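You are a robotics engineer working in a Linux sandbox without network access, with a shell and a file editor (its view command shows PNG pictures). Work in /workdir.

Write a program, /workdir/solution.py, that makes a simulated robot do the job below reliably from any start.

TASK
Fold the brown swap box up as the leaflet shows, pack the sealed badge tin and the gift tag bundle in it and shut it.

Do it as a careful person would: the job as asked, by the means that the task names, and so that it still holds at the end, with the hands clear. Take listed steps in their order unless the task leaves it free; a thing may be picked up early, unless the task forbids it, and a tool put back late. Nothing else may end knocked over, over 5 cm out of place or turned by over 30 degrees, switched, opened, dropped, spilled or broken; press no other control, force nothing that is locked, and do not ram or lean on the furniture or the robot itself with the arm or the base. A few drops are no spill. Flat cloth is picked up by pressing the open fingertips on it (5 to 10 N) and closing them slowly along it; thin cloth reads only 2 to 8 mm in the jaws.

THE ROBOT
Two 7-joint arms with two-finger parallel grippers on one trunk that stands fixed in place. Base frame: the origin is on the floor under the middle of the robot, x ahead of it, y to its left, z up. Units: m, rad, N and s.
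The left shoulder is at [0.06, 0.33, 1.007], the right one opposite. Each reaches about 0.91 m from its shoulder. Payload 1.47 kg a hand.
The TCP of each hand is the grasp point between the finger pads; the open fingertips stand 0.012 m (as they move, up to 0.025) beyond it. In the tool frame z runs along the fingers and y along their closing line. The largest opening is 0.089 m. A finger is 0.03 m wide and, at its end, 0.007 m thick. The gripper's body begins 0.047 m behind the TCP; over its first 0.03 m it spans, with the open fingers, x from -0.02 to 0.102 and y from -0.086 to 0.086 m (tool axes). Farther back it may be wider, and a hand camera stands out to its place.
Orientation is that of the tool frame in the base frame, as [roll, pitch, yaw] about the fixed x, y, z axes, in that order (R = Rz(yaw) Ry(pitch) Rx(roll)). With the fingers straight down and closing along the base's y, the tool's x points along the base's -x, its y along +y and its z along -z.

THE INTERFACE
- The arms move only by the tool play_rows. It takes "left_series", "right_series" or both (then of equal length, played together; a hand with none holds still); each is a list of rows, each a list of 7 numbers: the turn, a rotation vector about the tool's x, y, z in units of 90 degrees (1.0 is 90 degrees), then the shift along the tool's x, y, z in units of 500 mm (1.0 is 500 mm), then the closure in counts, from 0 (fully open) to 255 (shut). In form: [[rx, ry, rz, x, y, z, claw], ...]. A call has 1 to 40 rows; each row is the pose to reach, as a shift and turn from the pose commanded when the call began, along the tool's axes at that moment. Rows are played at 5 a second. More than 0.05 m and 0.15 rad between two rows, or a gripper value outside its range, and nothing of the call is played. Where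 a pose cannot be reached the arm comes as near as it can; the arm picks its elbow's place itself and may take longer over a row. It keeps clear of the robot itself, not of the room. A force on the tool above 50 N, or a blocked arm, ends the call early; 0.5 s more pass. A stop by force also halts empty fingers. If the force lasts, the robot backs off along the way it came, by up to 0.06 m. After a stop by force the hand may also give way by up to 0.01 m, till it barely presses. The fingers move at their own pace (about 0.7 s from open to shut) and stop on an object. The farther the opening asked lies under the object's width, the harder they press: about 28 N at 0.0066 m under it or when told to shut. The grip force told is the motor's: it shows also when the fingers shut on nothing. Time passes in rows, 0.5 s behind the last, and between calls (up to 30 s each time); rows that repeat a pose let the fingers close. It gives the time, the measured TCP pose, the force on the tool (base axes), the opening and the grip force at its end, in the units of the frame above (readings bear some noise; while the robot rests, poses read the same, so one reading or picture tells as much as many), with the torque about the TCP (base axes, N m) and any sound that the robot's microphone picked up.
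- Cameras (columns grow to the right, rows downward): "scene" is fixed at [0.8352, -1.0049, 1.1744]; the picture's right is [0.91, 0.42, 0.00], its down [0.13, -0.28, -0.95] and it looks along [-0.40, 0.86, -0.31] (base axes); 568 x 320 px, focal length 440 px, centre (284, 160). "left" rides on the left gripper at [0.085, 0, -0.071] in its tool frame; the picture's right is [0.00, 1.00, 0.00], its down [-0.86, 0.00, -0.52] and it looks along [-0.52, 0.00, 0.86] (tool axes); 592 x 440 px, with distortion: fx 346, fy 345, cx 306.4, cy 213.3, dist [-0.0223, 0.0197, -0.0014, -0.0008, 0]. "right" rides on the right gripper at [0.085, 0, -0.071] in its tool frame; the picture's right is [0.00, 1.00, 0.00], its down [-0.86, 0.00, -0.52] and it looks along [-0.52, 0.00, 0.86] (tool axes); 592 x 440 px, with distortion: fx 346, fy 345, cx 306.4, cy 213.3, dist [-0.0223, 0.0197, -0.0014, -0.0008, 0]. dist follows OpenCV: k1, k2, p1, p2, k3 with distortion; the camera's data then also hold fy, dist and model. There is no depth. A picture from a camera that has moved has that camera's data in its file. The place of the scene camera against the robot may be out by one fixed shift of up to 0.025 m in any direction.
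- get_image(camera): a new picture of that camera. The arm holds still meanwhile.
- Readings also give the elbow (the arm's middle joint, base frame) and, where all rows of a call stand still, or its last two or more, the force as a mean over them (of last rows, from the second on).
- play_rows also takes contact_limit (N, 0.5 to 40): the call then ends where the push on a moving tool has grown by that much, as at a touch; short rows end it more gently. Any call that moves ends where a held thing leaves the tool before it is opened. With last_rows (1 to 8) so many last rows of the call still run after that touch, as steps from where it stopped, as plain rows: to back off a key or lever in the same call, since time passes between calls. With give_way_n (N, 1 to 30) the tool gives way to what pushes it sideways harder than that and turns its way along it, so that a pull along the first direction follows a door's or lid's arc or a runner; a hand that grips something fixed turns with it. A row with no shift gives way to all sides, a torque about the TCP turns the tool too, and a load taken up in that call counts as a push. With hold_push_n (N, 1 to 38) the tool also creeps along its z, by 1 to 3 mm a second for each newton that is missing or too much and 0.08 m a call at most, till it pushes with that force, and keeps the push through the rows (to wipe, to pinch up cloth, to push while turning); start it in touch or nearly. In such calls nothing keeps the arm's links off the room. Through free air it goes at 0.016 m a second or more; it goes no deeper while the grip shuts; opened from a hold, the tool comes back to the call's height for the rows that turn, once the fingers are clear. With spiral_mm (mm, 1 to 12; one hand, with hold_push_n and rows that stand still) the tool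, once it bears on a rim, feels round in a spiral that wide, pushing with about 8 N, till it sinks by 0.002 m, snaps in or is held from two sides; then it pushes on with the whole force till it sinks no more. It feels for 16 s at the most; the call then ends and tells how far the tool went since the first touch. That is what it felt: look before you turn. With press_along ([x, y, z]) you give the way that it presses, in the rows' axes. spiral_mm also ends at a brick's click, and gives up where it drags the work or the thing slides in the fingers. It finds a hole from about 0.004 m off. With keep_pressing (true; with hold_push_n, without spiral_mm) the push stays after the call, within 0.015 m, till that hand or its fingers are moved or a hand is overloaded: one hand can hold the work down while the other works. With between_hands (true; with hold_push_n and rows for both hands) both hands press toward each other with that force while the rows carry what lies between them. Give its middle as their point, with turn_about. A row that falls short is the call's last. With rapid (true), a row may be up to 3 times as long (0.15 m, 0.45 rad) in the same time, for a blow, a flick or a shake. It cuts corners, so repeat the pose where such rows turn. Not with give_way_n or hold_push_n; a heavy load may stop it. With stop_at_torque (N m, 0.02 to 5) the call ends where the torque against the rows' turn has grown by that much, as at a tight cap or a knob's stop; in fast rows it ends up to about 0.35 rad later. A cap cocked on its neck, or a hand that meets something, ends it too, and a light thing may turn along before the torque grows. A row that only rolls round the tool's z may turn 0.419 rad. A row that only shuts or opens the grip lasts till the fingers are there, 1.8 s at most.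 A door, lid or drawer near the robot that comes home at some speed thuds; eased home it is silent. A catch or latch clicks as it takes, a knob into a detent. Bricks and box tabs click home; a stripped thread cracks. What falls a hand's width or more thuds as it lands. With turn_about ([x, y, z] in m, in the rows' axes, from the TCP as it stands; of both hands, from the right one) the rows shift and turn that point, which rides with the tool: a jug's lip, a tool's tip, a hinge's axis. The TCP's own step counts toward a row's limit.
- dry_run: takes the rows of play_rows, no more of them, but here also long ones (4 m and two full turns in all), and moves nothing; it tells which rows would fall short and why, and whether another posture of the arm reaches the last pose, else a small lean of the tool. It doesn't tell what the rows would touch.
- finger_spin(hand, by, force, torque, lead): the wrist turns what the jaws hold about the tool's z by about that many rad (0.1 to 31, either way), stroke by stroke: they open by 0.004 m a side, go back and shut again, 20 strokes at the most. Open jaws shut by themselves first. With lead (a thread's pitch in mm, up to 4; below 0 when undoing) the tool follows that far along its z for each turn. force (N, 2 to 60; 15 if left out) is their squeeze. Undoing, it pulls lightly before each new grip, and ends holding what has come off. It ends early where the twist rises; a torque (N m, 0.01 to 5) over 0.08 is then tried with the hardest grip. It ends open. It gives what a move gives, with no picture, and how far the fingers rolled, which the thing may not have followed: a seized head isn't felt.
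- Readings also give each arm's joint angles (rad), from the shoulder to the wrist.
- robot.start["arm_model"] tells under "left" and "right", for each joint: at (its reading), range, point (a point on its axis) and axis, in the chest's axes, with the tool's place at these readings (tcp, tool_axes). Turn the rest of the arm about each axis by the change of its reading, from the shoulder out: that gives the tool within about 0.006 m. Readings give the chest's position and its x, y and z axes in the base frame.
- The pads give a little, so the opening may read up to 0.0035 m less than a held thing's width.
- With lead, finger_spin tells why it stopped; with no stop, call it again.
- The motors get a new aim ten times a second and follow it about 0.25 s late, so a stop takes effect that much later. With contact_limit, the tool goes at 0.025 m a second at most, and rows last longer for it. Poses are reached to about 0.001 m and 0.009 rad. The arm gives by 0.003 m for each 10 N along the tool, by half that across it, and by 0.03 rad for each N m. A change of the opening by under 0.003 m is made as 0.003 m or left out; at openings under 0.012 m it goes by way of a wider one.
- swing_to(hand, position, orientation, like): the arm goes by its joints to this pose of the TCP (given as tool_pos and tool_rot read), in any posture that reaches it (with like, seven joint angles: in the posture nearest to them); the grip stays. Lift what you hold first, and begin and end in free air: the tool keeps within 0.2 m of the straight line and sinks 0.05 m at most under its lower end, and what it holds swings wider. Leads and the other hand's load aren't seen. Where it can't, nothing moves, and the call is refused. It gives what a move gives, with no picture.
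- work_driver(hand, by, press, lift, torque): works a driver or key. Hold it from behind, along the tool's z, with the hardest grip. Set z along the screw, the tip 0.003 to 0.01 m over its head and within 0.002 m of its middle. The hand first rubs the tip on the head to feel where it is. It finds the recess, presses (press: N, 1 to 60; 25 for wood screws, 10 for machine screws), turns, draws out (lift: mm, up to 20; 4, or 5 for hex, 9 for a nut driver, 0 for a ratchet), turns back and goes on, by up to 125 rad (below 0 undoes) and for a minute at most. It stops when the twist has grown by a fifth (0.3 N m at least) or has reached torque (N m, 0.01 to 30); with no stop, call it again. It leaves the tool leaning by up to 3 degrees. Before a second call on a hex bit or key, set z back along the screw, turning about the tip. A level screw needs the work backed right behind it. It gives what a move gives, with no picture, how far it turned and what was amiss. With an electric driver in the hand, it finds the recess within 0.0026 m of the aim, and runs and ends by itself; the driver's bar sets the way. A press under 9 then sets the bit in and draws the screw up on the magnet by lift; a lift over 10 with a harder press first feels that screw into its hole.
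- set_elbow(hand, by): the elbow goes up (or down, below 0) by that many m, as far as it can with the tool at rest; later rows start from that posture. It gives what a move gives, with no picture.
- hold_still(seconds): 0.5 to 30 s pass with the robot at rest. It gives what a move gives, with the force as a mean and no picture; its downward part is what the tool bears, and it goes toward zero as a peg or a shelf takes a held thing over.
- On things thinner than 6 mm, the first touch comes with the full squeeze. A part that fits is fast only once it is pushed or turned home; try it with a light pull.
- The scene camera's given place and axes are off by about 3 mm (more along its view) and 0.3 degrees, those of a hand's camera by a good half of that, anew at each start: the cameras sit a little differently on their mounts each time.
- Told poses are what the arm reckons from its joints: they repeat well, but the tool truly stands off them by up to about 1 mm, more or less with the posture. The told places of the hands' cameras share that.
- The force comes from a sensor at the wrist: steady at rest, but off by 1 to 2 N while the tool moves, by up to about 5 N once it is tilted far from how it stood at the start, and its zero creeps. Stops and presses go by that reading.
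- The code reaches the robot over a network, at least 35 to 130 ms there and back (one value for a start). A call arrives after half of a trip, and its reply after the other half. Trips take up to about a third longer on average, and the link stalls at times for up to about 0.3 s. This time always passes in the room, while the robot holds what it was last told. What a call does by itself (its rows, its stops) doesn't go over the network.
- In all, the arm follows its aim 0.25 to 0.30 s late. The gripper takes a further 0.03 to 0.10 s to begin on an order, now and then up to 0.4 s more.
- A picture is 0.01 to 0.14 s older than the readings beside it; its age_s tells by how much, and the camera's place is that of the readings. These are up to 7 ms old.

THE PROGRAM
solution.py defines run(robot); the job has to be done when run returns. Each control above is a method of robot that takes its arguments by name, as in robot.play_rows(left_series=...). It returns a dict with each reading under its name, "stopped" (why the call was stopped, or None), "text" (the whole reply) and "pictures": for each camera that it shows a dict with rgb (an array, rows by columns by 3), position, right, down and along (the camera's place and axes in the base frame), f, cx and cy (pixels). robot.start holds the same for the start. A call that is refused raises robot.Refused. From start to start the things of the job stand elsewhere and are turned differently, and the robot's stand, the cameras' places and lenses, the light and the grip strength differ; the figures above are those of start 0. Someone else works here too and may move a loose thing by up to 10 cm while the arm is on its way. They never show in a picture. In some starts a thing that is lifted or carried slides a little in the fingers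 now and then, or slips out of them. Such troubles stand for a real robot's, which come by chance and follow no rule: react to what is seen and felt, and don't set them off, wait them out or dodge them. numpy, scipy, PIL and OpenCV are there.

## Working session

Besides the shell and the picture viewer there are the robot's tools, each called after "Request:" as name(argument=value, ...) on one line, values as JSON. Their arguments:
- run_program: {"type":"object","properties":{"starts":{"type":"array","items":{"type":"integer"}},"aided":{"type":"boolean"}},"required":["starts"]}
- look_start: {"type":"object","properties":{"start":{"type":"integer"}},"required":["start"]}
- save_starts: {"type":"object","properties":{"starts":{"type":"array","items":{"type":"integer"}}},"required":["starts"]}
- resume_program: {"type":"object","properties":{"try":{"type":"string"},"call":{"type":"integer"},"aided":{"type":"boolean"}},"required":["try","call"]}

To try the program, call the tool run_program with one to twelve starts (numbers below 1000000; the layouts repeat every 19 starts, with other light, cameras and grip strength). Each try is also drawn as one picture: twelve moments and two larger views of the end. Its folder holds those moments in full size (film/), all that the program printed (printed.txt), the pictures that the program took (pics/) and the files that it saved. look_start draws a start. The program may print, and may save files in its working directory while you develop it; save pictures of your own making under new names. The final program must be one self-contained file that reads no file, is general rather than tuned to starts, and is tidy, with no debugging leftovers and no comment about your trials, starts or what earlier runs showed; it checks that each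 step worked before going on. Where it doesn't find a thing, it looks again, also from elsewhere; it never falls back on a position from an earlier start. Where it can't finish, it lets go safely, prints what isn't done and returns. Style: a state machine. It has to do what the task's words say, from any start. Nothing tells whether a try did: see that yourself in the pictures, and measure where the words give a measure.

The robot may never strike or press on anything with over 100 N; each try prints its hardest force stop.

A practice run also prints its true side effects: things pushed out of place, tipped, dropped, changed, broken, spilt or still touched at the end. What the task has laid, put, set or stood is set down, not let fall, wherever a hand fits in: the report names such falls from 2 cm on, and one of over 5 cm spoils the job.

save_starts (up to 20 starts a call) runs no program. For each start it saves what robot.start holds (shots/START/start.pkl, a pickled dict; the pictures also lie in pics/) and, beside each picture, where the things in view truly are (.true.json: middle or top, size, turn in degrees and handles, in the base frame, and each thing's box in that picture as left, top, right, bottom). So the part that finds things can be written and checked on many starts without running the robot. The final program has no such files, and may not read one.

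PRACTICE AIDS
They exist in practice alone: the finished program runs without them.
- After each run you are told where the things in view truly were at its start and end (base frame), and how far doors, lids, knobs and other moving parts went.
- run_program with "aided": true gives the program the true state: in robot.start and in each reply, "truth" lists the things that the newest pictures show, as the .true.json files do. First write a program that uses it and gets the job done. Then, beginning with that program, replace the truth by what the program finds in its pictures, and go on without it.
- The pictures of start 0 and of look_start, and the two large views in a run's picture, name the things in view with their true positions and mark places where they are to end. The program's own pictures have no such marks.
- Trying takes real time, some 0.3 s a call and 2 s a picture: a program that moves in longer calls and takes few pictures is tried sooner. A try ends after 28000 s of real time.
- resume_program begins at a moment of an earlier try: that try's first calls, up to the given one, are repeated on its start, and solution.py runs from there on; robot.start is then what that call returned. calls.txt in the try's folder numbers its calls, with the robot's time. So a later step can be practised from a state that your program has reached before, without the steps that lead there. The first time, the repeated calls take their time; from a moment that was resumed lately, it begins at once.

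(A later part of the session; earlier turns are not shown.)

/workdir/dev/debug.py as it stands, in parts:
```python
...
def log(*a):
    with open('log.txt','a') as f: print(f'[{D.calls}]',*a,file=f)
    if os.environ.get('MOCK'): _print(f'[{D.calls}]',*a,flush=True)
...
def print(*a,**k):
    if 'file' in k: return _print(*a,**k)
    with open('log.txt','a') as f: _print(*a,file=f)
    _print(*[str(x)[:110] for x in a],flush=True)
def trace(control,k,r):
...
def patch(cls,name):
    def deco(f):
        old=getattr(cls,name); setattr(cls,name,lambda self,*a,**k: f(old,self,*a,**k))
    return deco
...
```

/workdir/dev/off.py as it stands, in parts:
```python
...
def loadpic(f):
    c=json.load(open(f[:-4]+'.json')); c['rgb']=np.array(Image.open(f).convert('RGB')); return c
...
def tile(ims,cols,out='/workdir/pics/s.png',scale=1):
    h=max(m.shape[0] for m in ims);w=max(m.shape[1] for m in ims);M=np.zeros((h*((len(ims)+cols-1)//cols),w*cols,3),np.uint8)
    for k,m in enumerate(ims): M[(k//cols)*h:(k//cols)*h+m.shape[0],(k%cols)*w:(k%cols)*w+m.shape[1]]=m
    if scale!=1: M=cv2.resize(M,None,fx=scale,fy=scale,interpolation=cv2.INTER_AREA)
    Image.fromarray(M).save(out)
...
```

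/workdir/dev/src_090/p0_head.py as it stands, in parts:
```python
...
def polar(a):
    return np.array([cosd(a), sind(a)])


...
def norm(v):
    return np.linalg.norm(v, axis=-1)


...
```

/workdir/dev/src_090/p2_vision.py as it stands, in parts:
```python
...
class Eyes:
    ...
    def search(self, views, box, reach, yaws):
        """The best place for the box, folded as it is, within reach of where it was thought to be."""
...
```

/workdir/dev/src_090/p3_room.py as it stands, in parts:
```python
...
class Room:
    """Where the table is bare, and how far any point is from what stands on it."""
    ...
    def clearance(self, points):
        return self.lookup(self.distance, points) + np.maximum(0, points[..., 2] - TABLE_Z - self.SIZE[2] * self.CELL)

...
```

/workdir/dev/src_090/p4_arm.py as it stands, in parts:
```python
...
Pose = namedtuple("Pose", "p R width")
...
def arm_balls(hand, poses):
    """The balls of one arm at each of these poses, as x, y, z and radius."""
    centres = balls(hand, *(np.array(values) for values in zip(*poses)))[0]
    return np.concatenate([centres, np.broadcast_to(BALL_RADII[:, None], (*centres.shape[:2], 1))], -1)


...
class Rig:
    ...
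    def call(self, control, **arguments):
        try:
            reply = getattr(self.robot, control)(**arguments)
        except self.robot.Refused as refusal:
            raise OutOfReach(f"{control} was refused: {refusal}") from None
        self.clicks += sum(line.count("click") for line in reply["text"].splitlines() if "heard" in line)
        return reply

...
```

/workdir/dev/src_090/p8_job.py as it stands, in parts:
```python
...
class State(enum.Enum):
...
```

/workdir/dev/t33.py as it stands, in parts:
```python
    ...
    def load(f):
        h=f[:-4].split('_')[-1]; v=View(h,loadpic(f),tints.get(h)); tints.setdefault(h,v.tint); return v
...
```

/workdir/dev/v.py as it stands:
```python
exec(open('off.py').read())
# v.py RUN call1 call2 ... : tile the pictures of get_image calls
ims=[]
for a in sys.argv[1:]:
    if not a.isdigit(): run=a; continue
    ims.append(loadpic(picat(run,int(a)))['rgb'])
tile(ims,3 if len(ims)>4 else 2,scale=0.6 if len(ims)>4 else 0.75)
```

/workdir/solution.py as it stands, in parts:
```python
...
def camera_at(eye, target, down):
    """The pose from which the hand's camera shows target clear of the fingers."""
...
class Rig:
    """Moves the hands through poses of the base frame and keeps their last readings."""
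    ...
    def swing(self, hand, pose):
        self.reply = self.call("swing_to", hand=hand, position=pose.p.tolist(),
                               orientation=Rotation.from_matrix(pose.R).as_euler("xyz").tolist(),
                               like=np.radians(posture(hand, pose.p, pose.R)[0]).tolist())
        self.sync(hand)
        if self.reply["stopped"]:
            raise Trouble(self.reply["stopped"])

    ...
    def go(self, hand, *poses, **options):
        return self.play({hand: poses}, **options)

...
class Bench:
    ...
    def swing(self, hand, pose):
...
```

```bash
cd /workdir; cat > dev/t40.py <<'E'
import sys,re,pickle,numpy as np
run=sys.argv[1]
R=pickle.load(open(f'/workdir/runs/{run}/room.pkl','rb'))
d=R['distance'].astype(float)
from scipy import ndimage
C=np.array([0.1,-1.0,0.735]); cell=0.008
pos=None; out=[]
for l in open(f'/workdir/runs/{run}/trace.txt'):
    m=re.search(r'@\((-?\d+), (-?\d+), (-?\d+)\)',l)
    if m: pos=[int(x) for x in m.groups()]
    if pos is None: continue
    a=np.radians(pos[2]); M=np.array([[np.cos(a),-np.sin(a),0],[np.sin(a),np.cos(a),0],[0,0,1]])
    for h,x,y,z in re.findall(r'([LR])\[(-?\d+),(-?\d+),(-?\d+)\]',l):
        p=(M@np.array([int(x),int(y),int(z)])+[pos[0],pos[1],735])/1000
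        c=ndimage.map_coordinates(d,((p-C)/cell)[:,None],order=1,mode='nearest')[0]
        if p[1]<-0.5: out.append((l.split()[0],l.split()[1],h,p.round(3).tolist(),round(c,3)))
last=None
for o in out:
    if o[3]!=last: print(*o)
    last=o[3]
h=(d<=0).sum(2)
import cv2
img=cv2.applyColorMap(np.clip(h*5,0,255).astype(np.uint8),cv2.COLORMAP_JET)
img[~R['table']&(h==0)]=0
img=cv2.resize(img[::-1,::-1],None,fx=5,fy=5,interpolation=cv2.INTER_NEAREST)
cv2.imwrite('/workdir/pics/s.png',img)
E
python3 dev/t40.py 090_start35 | awk '{k=$4$5$6; if(!(k in s)){s[k]=1; print}}' | head -80
```

```text
5 swin R [0.199, -0.62, 1.04] 0.013
34 swin R [0.27, -0.56, 1.04] 0.058
49 swin R [0.271, -0.559, 1.028] 0.06
50 play R [0.271, -0.559, 1.04] 0.06
91 swin R [0.268, -0.56, 1.031] 0.058
92 play R [0.268, -0.56, 1.04] 0.058
114 swin R [0.27, -0.561, 1.04] 0.058
149 swin R [0.271, -0.561, 1.031] 0.059
150 play R [0.271, -0.56, 1.04] 0.06
198 swin R [0.271, -0.56, 1.028] 0.06
230 swin R [0.271, -0.561, 1.028] 0.058
231 play R [0.271, -0.561, 1.04] 0.058
253 swin R [0.271, -0.56, 1.041] 0.06
291 swin R [0.269, -0.56, 1.028] 0.059
292 play R [0.269, -0.56, 1.04] 0.059
371 swin R [0.27, -0.558, 1.028] 0.06
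372 play R [0.27, -0.558, 1.04] 0.06
440 swin R [0.275, -0.563, 1.028] 0.06
441 play R [0.274, -0.563, 1.039] 0.059
449 swin R [0.276, -0.564, 1.04] 0.06
482 swin R [0.264, -0.557, 1.04] 0.059
513 swin R [0.265, -0.557, 1.028] 0.059
514 play R [0.268, -0.559, 1.041] 0.059
532 play R [0.358, -0.574, 0.766] 0.094
534 play R [0.356, -0.574, 0.766] 0.092
535 play R [0.356, -0.574, 0.75] 0.092
536 play R [0.356, -0.574, 0.741] 0.092
537 play R [0.356, -0.574, 0.743] 0.092
538 play R [0.356, -0.574, 0.783] 0.093
539 play R [0.335, -0.556, 0.903] 0.112
585 swin R [0.48, -0.504, 0.915] 0.176
587 play R [0.501, -0.502, 0.829] 0.173
594 swin R [0.275, -0.564, 1.031] 0.059
595 play R [0.276, -0.563, 1.04] 0.06
653 swin R [0.27, -0.56, 1.031] 0.059
654 play R [0.269, -0.561, 1.04] 0.058
663 swin R [0.27, -0.56, 1.039] 0.059
699 swin R [0.271, -0.559, 1.027] 0.06
709 swin R [0.338, -0.558, 0.923] 0.113
710 play R [0.338, -0.558, 0.921] 0.113
711 play R [0.357, -0.573, 0.824] 0.105
713 play R [0.357, -0.573, 0.771] 0.093
715 play R [0.357, -0.573, 0.748] 0.093
716 play R [0.357, -0.573, 0.739] 0.093
732 swin R [0.662, -0.608, 0.922] 0.058
733 play R [0.662, -0.609, 0.921] 0.058
734 play R [0.683, -0.619, 0.825] 0.059
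736 play R [0.683, -0.621, 0.773] 0.044
738 play R [0.682, -0.621, 0.748] 0.041
739 play R [0.683, -0.621, 0.74] 0.041
784 swin R [0.27, -0.559, 1.028] 0.06
785 play R [0.27, -0.559, 1.04] 0.06
```

View /workdir/pics/s.png

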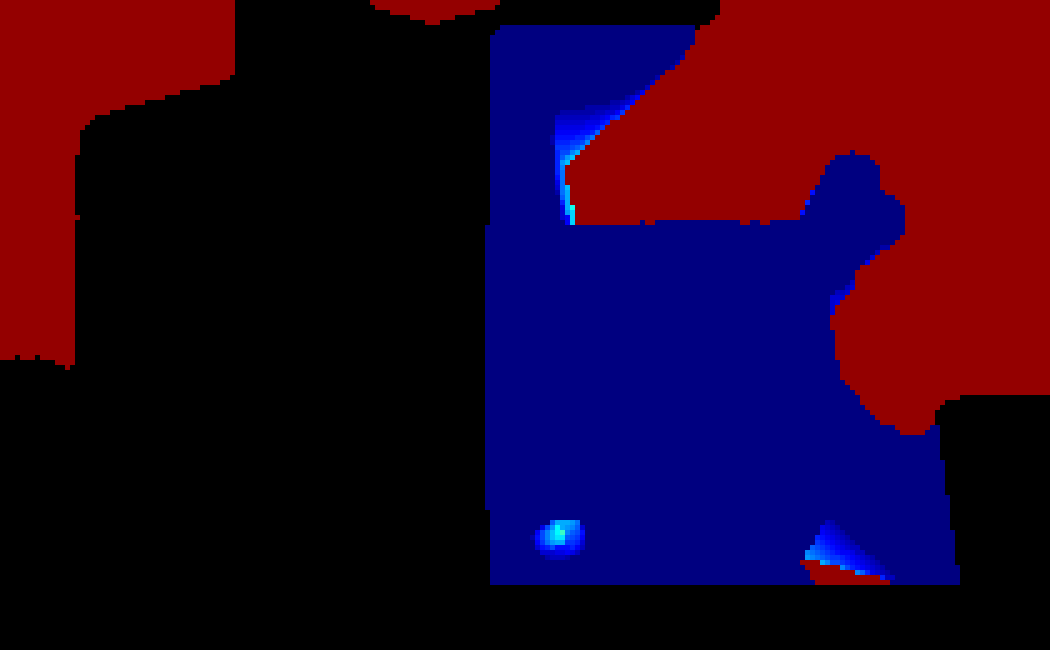

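```bash
cd /workdir; sed -n 140,460p dev/src/p6_moves.py | grep -n "def " ; sed -n '/^def park_ways/,/^def drag_ways/p' dev/src/p6_moves.py | head -90; ls runs/090_start35/pics | head -8
```

```text
4:    def at(front, rim, angle, tilt, beyond=0):
17:def roll_way(hand, s, camera):
21:    def at(front, angle):
35:def tab_way(hand, s, rearward):
39:    def at(y, z):
45:def seat_plan(hand):
50:def lock_plan(hands, box):
59:def grip_ways(hand, foot, outward, angle, thick):
70:def wall_grip_plan(hand):
74:def slide_ways(box, goal):
86:def lid_frame(back, lid=0):
92:def back_way(hand, s, rearward):
94:    def at(x, back, behind):
107:def back_plan(hands, box):
113:def lid_at_rest(box):
117:def twist_way(hand, s, rest, camera):
119:    def at(back, angle, width=0, u=108, tool=None):
133:def squeeze_way(hand, s, rest, camera):
135:    def at(back, lid, behind, angle, gap=0, drop=0, out=0):
157:def wing_plan(hands, box, s):
163:def flap_way(hand, box, camera):
165:    def at(state, width=0, out=0):
177:def flap_plan(hands, box):
181:def rim_hold_plan(hand, places=(0,)):
189:def lid_way(hand, rest, camera):
191:    def at(back, lid, u, tilt, gap=0):
214:def blade_way(hand):
218:    def at(y, z):
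226:def shut_plan(hands, box):
232:def drag_ways(hand, box, goal):
246:def view_ways(hand, target, azimuth, down, distance=380, tilt=26):
258:def park_ways(hand):
269:def grasp_way(hand, kind, tilt):
278:def slots(kind, box, s):
283:def nudge_plan(hands, start, goal, twist):
285:    def way(camera):
286:        def at(t, up):
296:def box_balls(box):
302:def carry_ways(way, start, goal, box, room):
def park_ways(hand):
    side = np.sign(SHOULDER[hand][1])
    return [Way(hand, {"park": [hand_at((x, side * y, 1040), -Z, Y, X, OPEN)]}, bias)
            for x, y, bias in ((270, 560, 0), (200, 620, 1), (330, 450, 2))]


# ---------------------------------------------------------------- carrying the tin and the tags

SLOTS = {"tags": (28, 0, 0), "tin": (-31, 2, 90)}


def grasp_way(hand, kind, tilt):
    """Take a thing across its width, in its own frame. The hand leans so that both pads stay level."""
    tip = Y * 8 * sind(tilt) + Z * (5 + 15 * abs(sind(tilt)))
    pose = hand_at(tip, lean(-Y, tilt), X, Y, KINDS[kind].width)
    wide = pose._replace(width=OPEN - 4)
    return Way(hand, {"over": [shifted(wide, 75 * Z)], "down": [shifted(wide, up * Z) for up in (50, 22, 0)]},
               abs(tilt) / 15, grasp=pose, tilt=tilt)


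def slots(kind, box, s):
    x, y, yaw = SLOTS[kind]
    return [Thing(kind, box.to_base([s * x, y, THICK]), box["yaw"] + yaw + half) for half in (0, 180)]


def nudge_plan(hands, start, goal, twist):
    """Slide a thing along the box's floor under the shut fingers, while the other hand steadies the box."""
    def way(camera):
        def at(t, up):
            ahead = turn(Z, twist * t) @ camera
            return hand_at(start + (goal - start) * t + up * Z, -Z, np.cross(Z, ahead), ahead)

        return Way(hands[BACK], {"over": [at(0, 60), at(0, 42)], "down": [at(0, 10)],
                                 "slide": [at(t, 17) for t in (0, 0, 0.5, 1, 1)]})

    return held(rim_hold_plan(hands[FRONT], (0, -55, 55)), [way(camera) for camera in (X, -X, Y, -Y)])


def box_balls(box):
    cloud = np.vstack([box.cloud()[::5], box.cloud(FACE_POINTS)])
    cloud = cloud[cloud[:, 2] > TABLE_Z + 0.008]
    return np.c_[cloud, np.zeros(len(cloud))]


def carry_ways(way, start, goal, box, room):
    """Paths from one place to another that keep the thing level and just clear of what it passes."""
    cloud, ways = box.cloud(), []
    t = np.linspace(0, 1, 13)[:, None]
    middle, aside = (start.origin + goal.origin) / 2, np.cross(Z, unit(goal.origin - start.origin))
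    twist = wrap(goal.yaw - start.yaw)
    for bulge, spin in itertools.product(np.arange(-0.6, 0.61, 0.1), (twist, twist - 360 * np.sign(twist))):
        path = (1 - t) ** 2 * start.origin + 2 * t * (1 - t) * (middle + aside * bulge) + t ** 2 * goal.origin
        under = np.where(norm((path[:, None] - cloud)[..., :2]) < 0.08, cloud[:, 2], 0).max(1)
        path[:, 2] = ndimage.maximum_filter1d(np.maximum(under + 0.012, TABLE_Z + 0.028), 3)
        poses = [in_base(Thing(start.kind, p, start.yaw + spin * k), way.grasp) for p, k in zip(path, t[:, 0])]
        bias = ((path[:, 2].max() - TABLE_Z) / 0.04 + abs(bulge) / 0.15 + abs(spin) / 180
                + excess(-room.clearance(path[2:-2]).min(), -0.06, 0.008)
                + excess(-room.on_table(path).min(), -0.02, 0.01))
        ways.append(Way(way.hand, {"carry": poses}, bias, heights=path[:, 2]))
    return ways
000_left.json
000_left.png
000_right.json
000_right.png
000_scene.json
000_scene.png
002_left.json
002_left.png
```

```bash
cd /workdir; python3 - <<'E'
import pickle,glob,re
fs=sorted(glob.glob('runs/090_start35/job_*.pkl'),key=lambda f:int(re.findall(r'job_(\d+)',f)[0]))
last=None
for f in fs:
    T=pickle.load(open(f,'rb'))['T']
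    o={k:(v.get('centre'),v.get('yaw'),v.get('now')) for k,v in T.items() if 'caddy' in k or 'pen' in k}
    if o!=last: print(f[-12:],o)
    last=o
E
grep -l . runs/0[6-9]*_start{16,35,54}/log.txt 2>/dev/null
```

```text
5/job_14.pkl {'felt pen': ([0.596, -0.726, 0.86], -90.0, None), 'black caddy cup': ([0.565, -0.747, 0.827], -90.0, None)}
5/job_36.pkl {'felt pen': ([0.586, -0.778, 0.86], -91.0, None), 'black caddy cup': ([0.565, -0.747, 0.827], -90.0, None)}
/job_116.pkl {'felt pen': ([0.544, -0.716, 0.86], -91.0, None), 'black caddy cup': ([0.565, -0.747, 0.827], -90.0, None)}
/job_157.pkl {'felt pen': ([0.586, -0.778, 0.86], -91.0, None), 'black caddy cup': ([0.565, -0.747, 0.827], -90.0, None)}
/job_174.pkl {'felt pen': ([0.544, -0.716, 0.86], -91.0, None), 'black caddy cup': ([0.565, -0.747, 0.827], -90.0, None)}
/job_196.pkl {'felt pen': ([0.586, -0.778, 0.86], -91.0, None), 'black caddy cup': ([0.565, -0.747, 0.827], -90.0, None)}
/job_316.pkl {'felt pen': ([0.544, -0.716, 0.86], -91.0, None), 'black caddy cup': ([0.565, -0.747, 0.827], -90.0, None)}
/job_369.pkl {'felt pen': ([0.586, -0.778, 0.86], -91.0, None), 'black caddy cup': ([0.565, -0.747, 0.827], -90.0, None)}
/job_538.pkl {'felt pen': ([0.586, -0.778, 0.86], -91.0, None), 'black caddy cup': ([0.536, -0.853, 0.827], -90.0, None), 'turning tool caddy basket': ([0.604, -0.815, 0.804], None, -0.0), 'turning tool caddy': ([0.604, -0.815, 0.743], -90.0, None)}
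/job_545.pkl {'felt pen': ([0.586, -0.778, 0.86], -91.0, None), 'black caddy cup': ([0.565, -0.747, 0.827], -90.0, None), 'turning tool caddy basket': ([0.604, -0.815, 0.804], None, -0.0), 'turning tool caddy': ([0.604, -0.815, 0.743], -90.0, None)}
/job_723.pkl {'felt pen': ([0.586, -0.778, 0.86], -91.0, None), 'black caddy cup': ([0.536, -0.853, 0.827], -90.0, None), 'turning tool caddy basket': ([0.604, -0.815, 0.804], None, -0.0), 'turning tool caddy': ([0.604, -0.815, 0.743], -90.0, None)}
/job_730.pkl {'felt pen': ([0.586, -0.778, 0.86], -91.0, None), 'black caddy cup': ([0.565, -0.747, 0.827], -90.0, None), 'turning tool caddy basket': ([0.604, -0.815, 0.804], None, -0.0), 'turning tool caddy': ([0.604, -0.815, 0.743], -90.0, None)}
/job_746.pkl {'felt pen': ([0.693, -0.809, 0.86], -93.0, None), 'black caddy cup': ([0.568, -0.746, 0.827], -92.0, None), 'turning tool caddy basket': ([0.604, -0.815, 0.804], None, -2.1), 'turning tool caddy': ([0.604, -0.815, 0.743], -90.0, None)}
/job_753.pkl {'felt pen': ([0.588, -0.777, 0.86], -93.0, None), 'black caddy cup': ([0.568, -0.746, 0.827], -92.0, None), 'turning tool caddy basket': ([0.604, -0.815, 0.804], None, -2.1), 'turning tool caddy': ([0.604, -0.815, 0.743], -90.0, None)}
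runs/062_start16/log.txt
runs/063_start16/log.txt
runs/064_start16/log.txt
runs/069_start16/log.txt
runs/072_start16/log.txt
runs/090_start35/log.txt
runs/084_start54/log.txt
```

```bash
cd /workdir; awk '$1>=722 && $1<=748' runs/090_start35/trace.txt | cut -c1-200; python3 dev/v.py 090_start35 727 735 737 741 >/dev/null; cat runs/084_start54/log.txt | grep -A4 "pack the tin"
```

```text
722 play  R[29,3,10] w62 F[0,0,0]  
723 play  R[30,3,50] w62 F[0,0,0]  
724 play  R[57,19,179] w62 F[0,1,0]  
725 swin  R[154,54,287] w62 F[0,0,0]  
726 play  R[160,54,293] w89 F[0,0,0]  
728 swin  R[190,420,305] w89 F[0,0,0]  
729 swin  L[140,-18,297] w89 F[1,0,-1]  
731 swin  L[461,-667,305] w89 F[0,0,0]  
732 swin  R[-203,371,187] w89 F[0,1,0]  
733 play  R[-203,372,186] w85 F[0,0,0]  
734 play  R[-226,377,90] w85 F[1,1,0]  
736 play  R[-226,379,38] w85 F[-1,-2,0]  
738 play contact=6 R[-225,379,13] w85 F[1,0,0]  
739 play  R[-226,379,5] w54 F[0,0,0]  
740 play  R[-29,2,64] w54 F[0,0,-1]  
742 play  R[-30,0,64] w54 F[0,1,0]  
743 play contact=5 R[-30,-1,21] w54 F[0,0,0]  
744 play contact=4 R[-30,0,8] w54 F[0,0,0]  stopped in row 7 (right hand): the force
745 play  R[-30,0,11] w68 F[0,0,0]  
746 play  R[-29,0,51] w68 F[0,0,0]  
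747 play  R[-1,15,180] w68 F[0,0,-1]  
748 swin  R[155,54,288] w68 F[1,0,0]  
[722] == pack the tin  t=1505
[722]   transfer tin right tilt 0 cost 0.9 [ 0.686 -0.621] 314 -> [ 0.57  -0.208] 256 (0s)
[727]     sight ([-1.0, 2.0], 0, 1)
[732]     sight ([1.0, 1.0], 0, 14)
[737]     doneTraceback (most recent call last):
  File "/workdir/dev/v.py", line 1, in <module>
    exec(open('off.py').read())
         ~~~~^^^^^^^^^^
FileNotFoundError: [Errno 2] No such file or directory: 'off.py'
```

```bash
cd /workdir/dev; cat v.py; python3 v.py 090_start35 727 735 737 741; ls ../runs/090_start35/pics | tail -30 | tr '\n' ' '
```

```text
exec(open('off.py').read())
# v.py RUN call1 call2 ... : tile the pictures of get_image calls
ims=[]
for a in sys.argv[1:]:
    if not a.isdigit(): run=a; continue
    ims.append(loadpic(picat(run,int(a)))['rgb'])
tile(ims,3 if len(ims)>4 else 2,scale=0.6 if len(ims)>4 else 0.75)
773_right.json 773_right.png 775_right.json 775_right.png 779_right.json 779_right.png 788_right.json 788_right.png 791_left.json 791_left.png 797_right.json 797_right.png 799_right.json 799_right.png 803_right.json 803_right.png 812_right.json 812_right.png 815_left.json 815_left.png 818_left.json 818_left.png 825_left.json 825_left.png 830_right.json 830_right.png 852_left.json 852_left.png 855_right.json 855_right.png 
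```

View /workdir/pics/s.png

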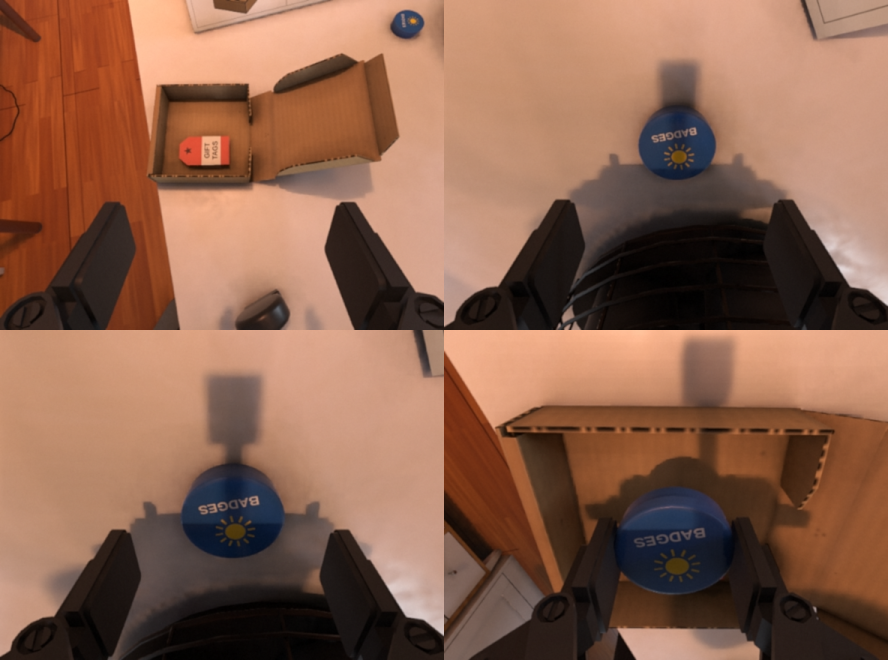

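```bash
cd /workdir/dev; cat b.sh; ls x*.py | tail -3; cat > x90.py <<'E'
@patch(Rig,'call')
def _(old,self,control,**k):
    r=old(self,control,**k)
    s=self.robot.get_image(camera='scene') if False else r
    T={t['name']:t for t in (r.get('truth') or [])}
    log(control,k.get('hand',[x for x in k if 'series' in x]),np.round(r.get('right_tool_pos',0),3),np.round(r.get('right_tool_rot',0),2),r.get('right_wrist_force'),r.get('right_joint angles'),{n:(t.get('centre'),t.get('size'),t.get('yaw'),t.get('now')) for n,t in T.items() if 'caddy' in n})
    return r
def experiment(job):
    job.rig.call('get_image',camera='scene')
    job.survey=lambda: State.ARRANGE
    job.run()
E
./b.sh "RESUME=('090_start35',730); ONCE=True; STEPS=1" x90.py
```

```text
#!/bin/bash
# b.sh ["python config line"] [experiment file]
cd /workdir/dev
cat src/p*.py > ../solution.py
python3 - "$1" "$2" <<'P'
import sys
s=open('debug.py').read().replace('#CONFIG',sys.argv[1])
if sys.argv[2]: s=s.replace('#EXPERIMENT',open(sys.argv[2]).read())
open('../solution.py','a').write(s)
P
python3 -m py_compile ../solution.py && wc -l ../solution.py
x2.py
x3.py
x50.py
2464 ../solution.py
```

Request:
resume_program(try="090_start35", call=730, aided=true)

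```text
start 35: the program ran to its end; ended at 1494 s after 24 calls; force stops 1, the hardest at 50 N; side effects: none; picture: runs/091_start35/film.png
truly, at the start (base frame, m): brown swap box middle [0.438, -0.284, 0.737], turned -169.0 degrees; sealed badge tin middle [0.686, -0.62, 0.743], turned 162.0 degrees; brown swap box inside top [0.438, -0.285, 0.738], turned -169.0 degrees; gift tag bundle middle [0.619, -0.182, 0.743], turned -92.0 degrees; brown swap box inner wall middle [0.41, -0.138, 0.737], turned to 0.0 degrees (shut 90.0, open 0.0); brown swap box right lid wing middle [0.388, -0.491, 0.737], turned to 0.0 degrees (shut 90.0, open 0.0); brown swap box wall top middle [0.415, -0.163, 0.737], turned to -0.0 degrees (shut 90.0, open 0.0); brown swap box right back ear middle [0.36, -0.398, 0.737], turned to 0.0 degrees (shut 90.0, open 0.0); brown swap box front wall middle [0.419, -0.187, 0.737], turned to -0.2 degrees (shut 90.0, open 0.0); brown swap box lid middle [0.474, -0.471, 0.737], turned to 0.0 degrees (shut 90.0, open 0.0); felt pen middle [0.544, -0.716, 0.86], turned -91.0 degrees; tape measure case middle [0.28, -0.221, 0.771], turned -75.0 degrees; brown swap box back wall middle [0.456, -0.38, 0.737], turned to 0.0 degrees (shut 90.0, open 0.0); brown swap box left front ear middle [0.515, -0.167, 0.737], turned to -0.0 degrees (shut 90.0, open 0.0); brown swap box right front ear middle [0.323, -0.203, 0.737], turned to -0.0 degrees (shut 90.0, open 0.0); brown swap box lid flap middle [0.49, -0.558, 0.737], turned to 0.1 degrees (shut 90.0, open 0.0)
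truly, at the end (base frame, m): brown swap box middle [0.556, -0.199, 0.736], turned 166.0 degrees; sealed badge tin middle [0.586, -0.207, 0.746], turned 89.0 degrees; brown swap box inside top [0.555, -0.201, 0.738], turned 166.0 degrees; gift tag bundle middle [0.527, -0.194, 0.746], turned -13.0 degrees; brown swap box right side middle [0.481, -0.18, 0.758], turned to 89.0 degrees (shut 90.0, open 0.0); brown swap box right lid wing middle [0.446, -0.341, 0.816], turned to 90.6 degrees (shut 90.0, open 0.0); brown swap box wall top middle [0.573, -0.128, 0.78], turned to 84.6 degrees (shut 90.0, open 0.0); brown swap box right back ear middle [0.487, -0.258, 0.758], turned to 87.7 degrees (shut 90.0, open 0.0); tape measure case middle [0.28, -0.221, 0.771], turned -75.0 degrees; brown swap box inner wall middle [0.572, -0.131, 0.759], turned to 94.4 degrees (shut 90.0, open 0.0); brown swap box front wall middle [0.574, -0.124, 0.758], turned to 89.3 degrees (shut 90.0, open 0.0); brown swap box lid flap middle [0.499, -0.425, 0.858], turned to 48.0 degrees (shut 90.0, open 0.0); brown swap box lid middle [0.514, -0.365, 0.801], turned to -0.1 degrees (shut 90.0, open 0.0); brown swap box back wall middle [0.533, -0.291, 0.749], turned to 34.4 degrees (shut 90.0, open 0.0); brown swap box left back ear middle [0.588, -0.284, 0.758], turned to 86.7 degrees (shut 90.0, open 0.0); brown swap box left side middle [0.63, -0.218, 0.758], turned to 89.0 degrees (shut 90.0, open 0.0)
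truly, parts that move: brown swap box inner wall turns from 90 (shut) to 0 (open) degrees: 0 at the start, 0 to 138.2 on the way, 94.4 at the end; brown swap box right lid wing turns from 90 (shut) to 0 (open) degrees: 0 at the start, -0.2 to 164.8 on the way, 90.6 at the end; brown swap box wall top turns from 90 (shut) to 0 (open) degrees: -0 at the start, -1.3 to 86.3 on the way, 84.6 at the end; brown swap box right back ear turns from 90 (shut) to 0 (open) degrees: 0 at the start, -16.5 to 104.8 on the way, 87.7 at the end; brown swap box front wall turns from 90 (shut) to 0 (open) degrees: -0.2 at the start, -0.2 to 90.7 on the way, 89.3 at the end; brown swap box lid turns from 90 (shut) to 0 (open) degrees: 0 at the start, -0.6 to 10.5 on the way, -0.1 at the end; brown swap box back wall turns from 90 (shut) to 0 (open) degrees: 0 at the start, -1.5 to 90.6 on the way, 34.4 at the end; brown swap box left front ear turns from 90 (shut) to 0 (open) degrees: -0 at the start, -9.3 to 90.9 on the way, 89.5 at the end
```

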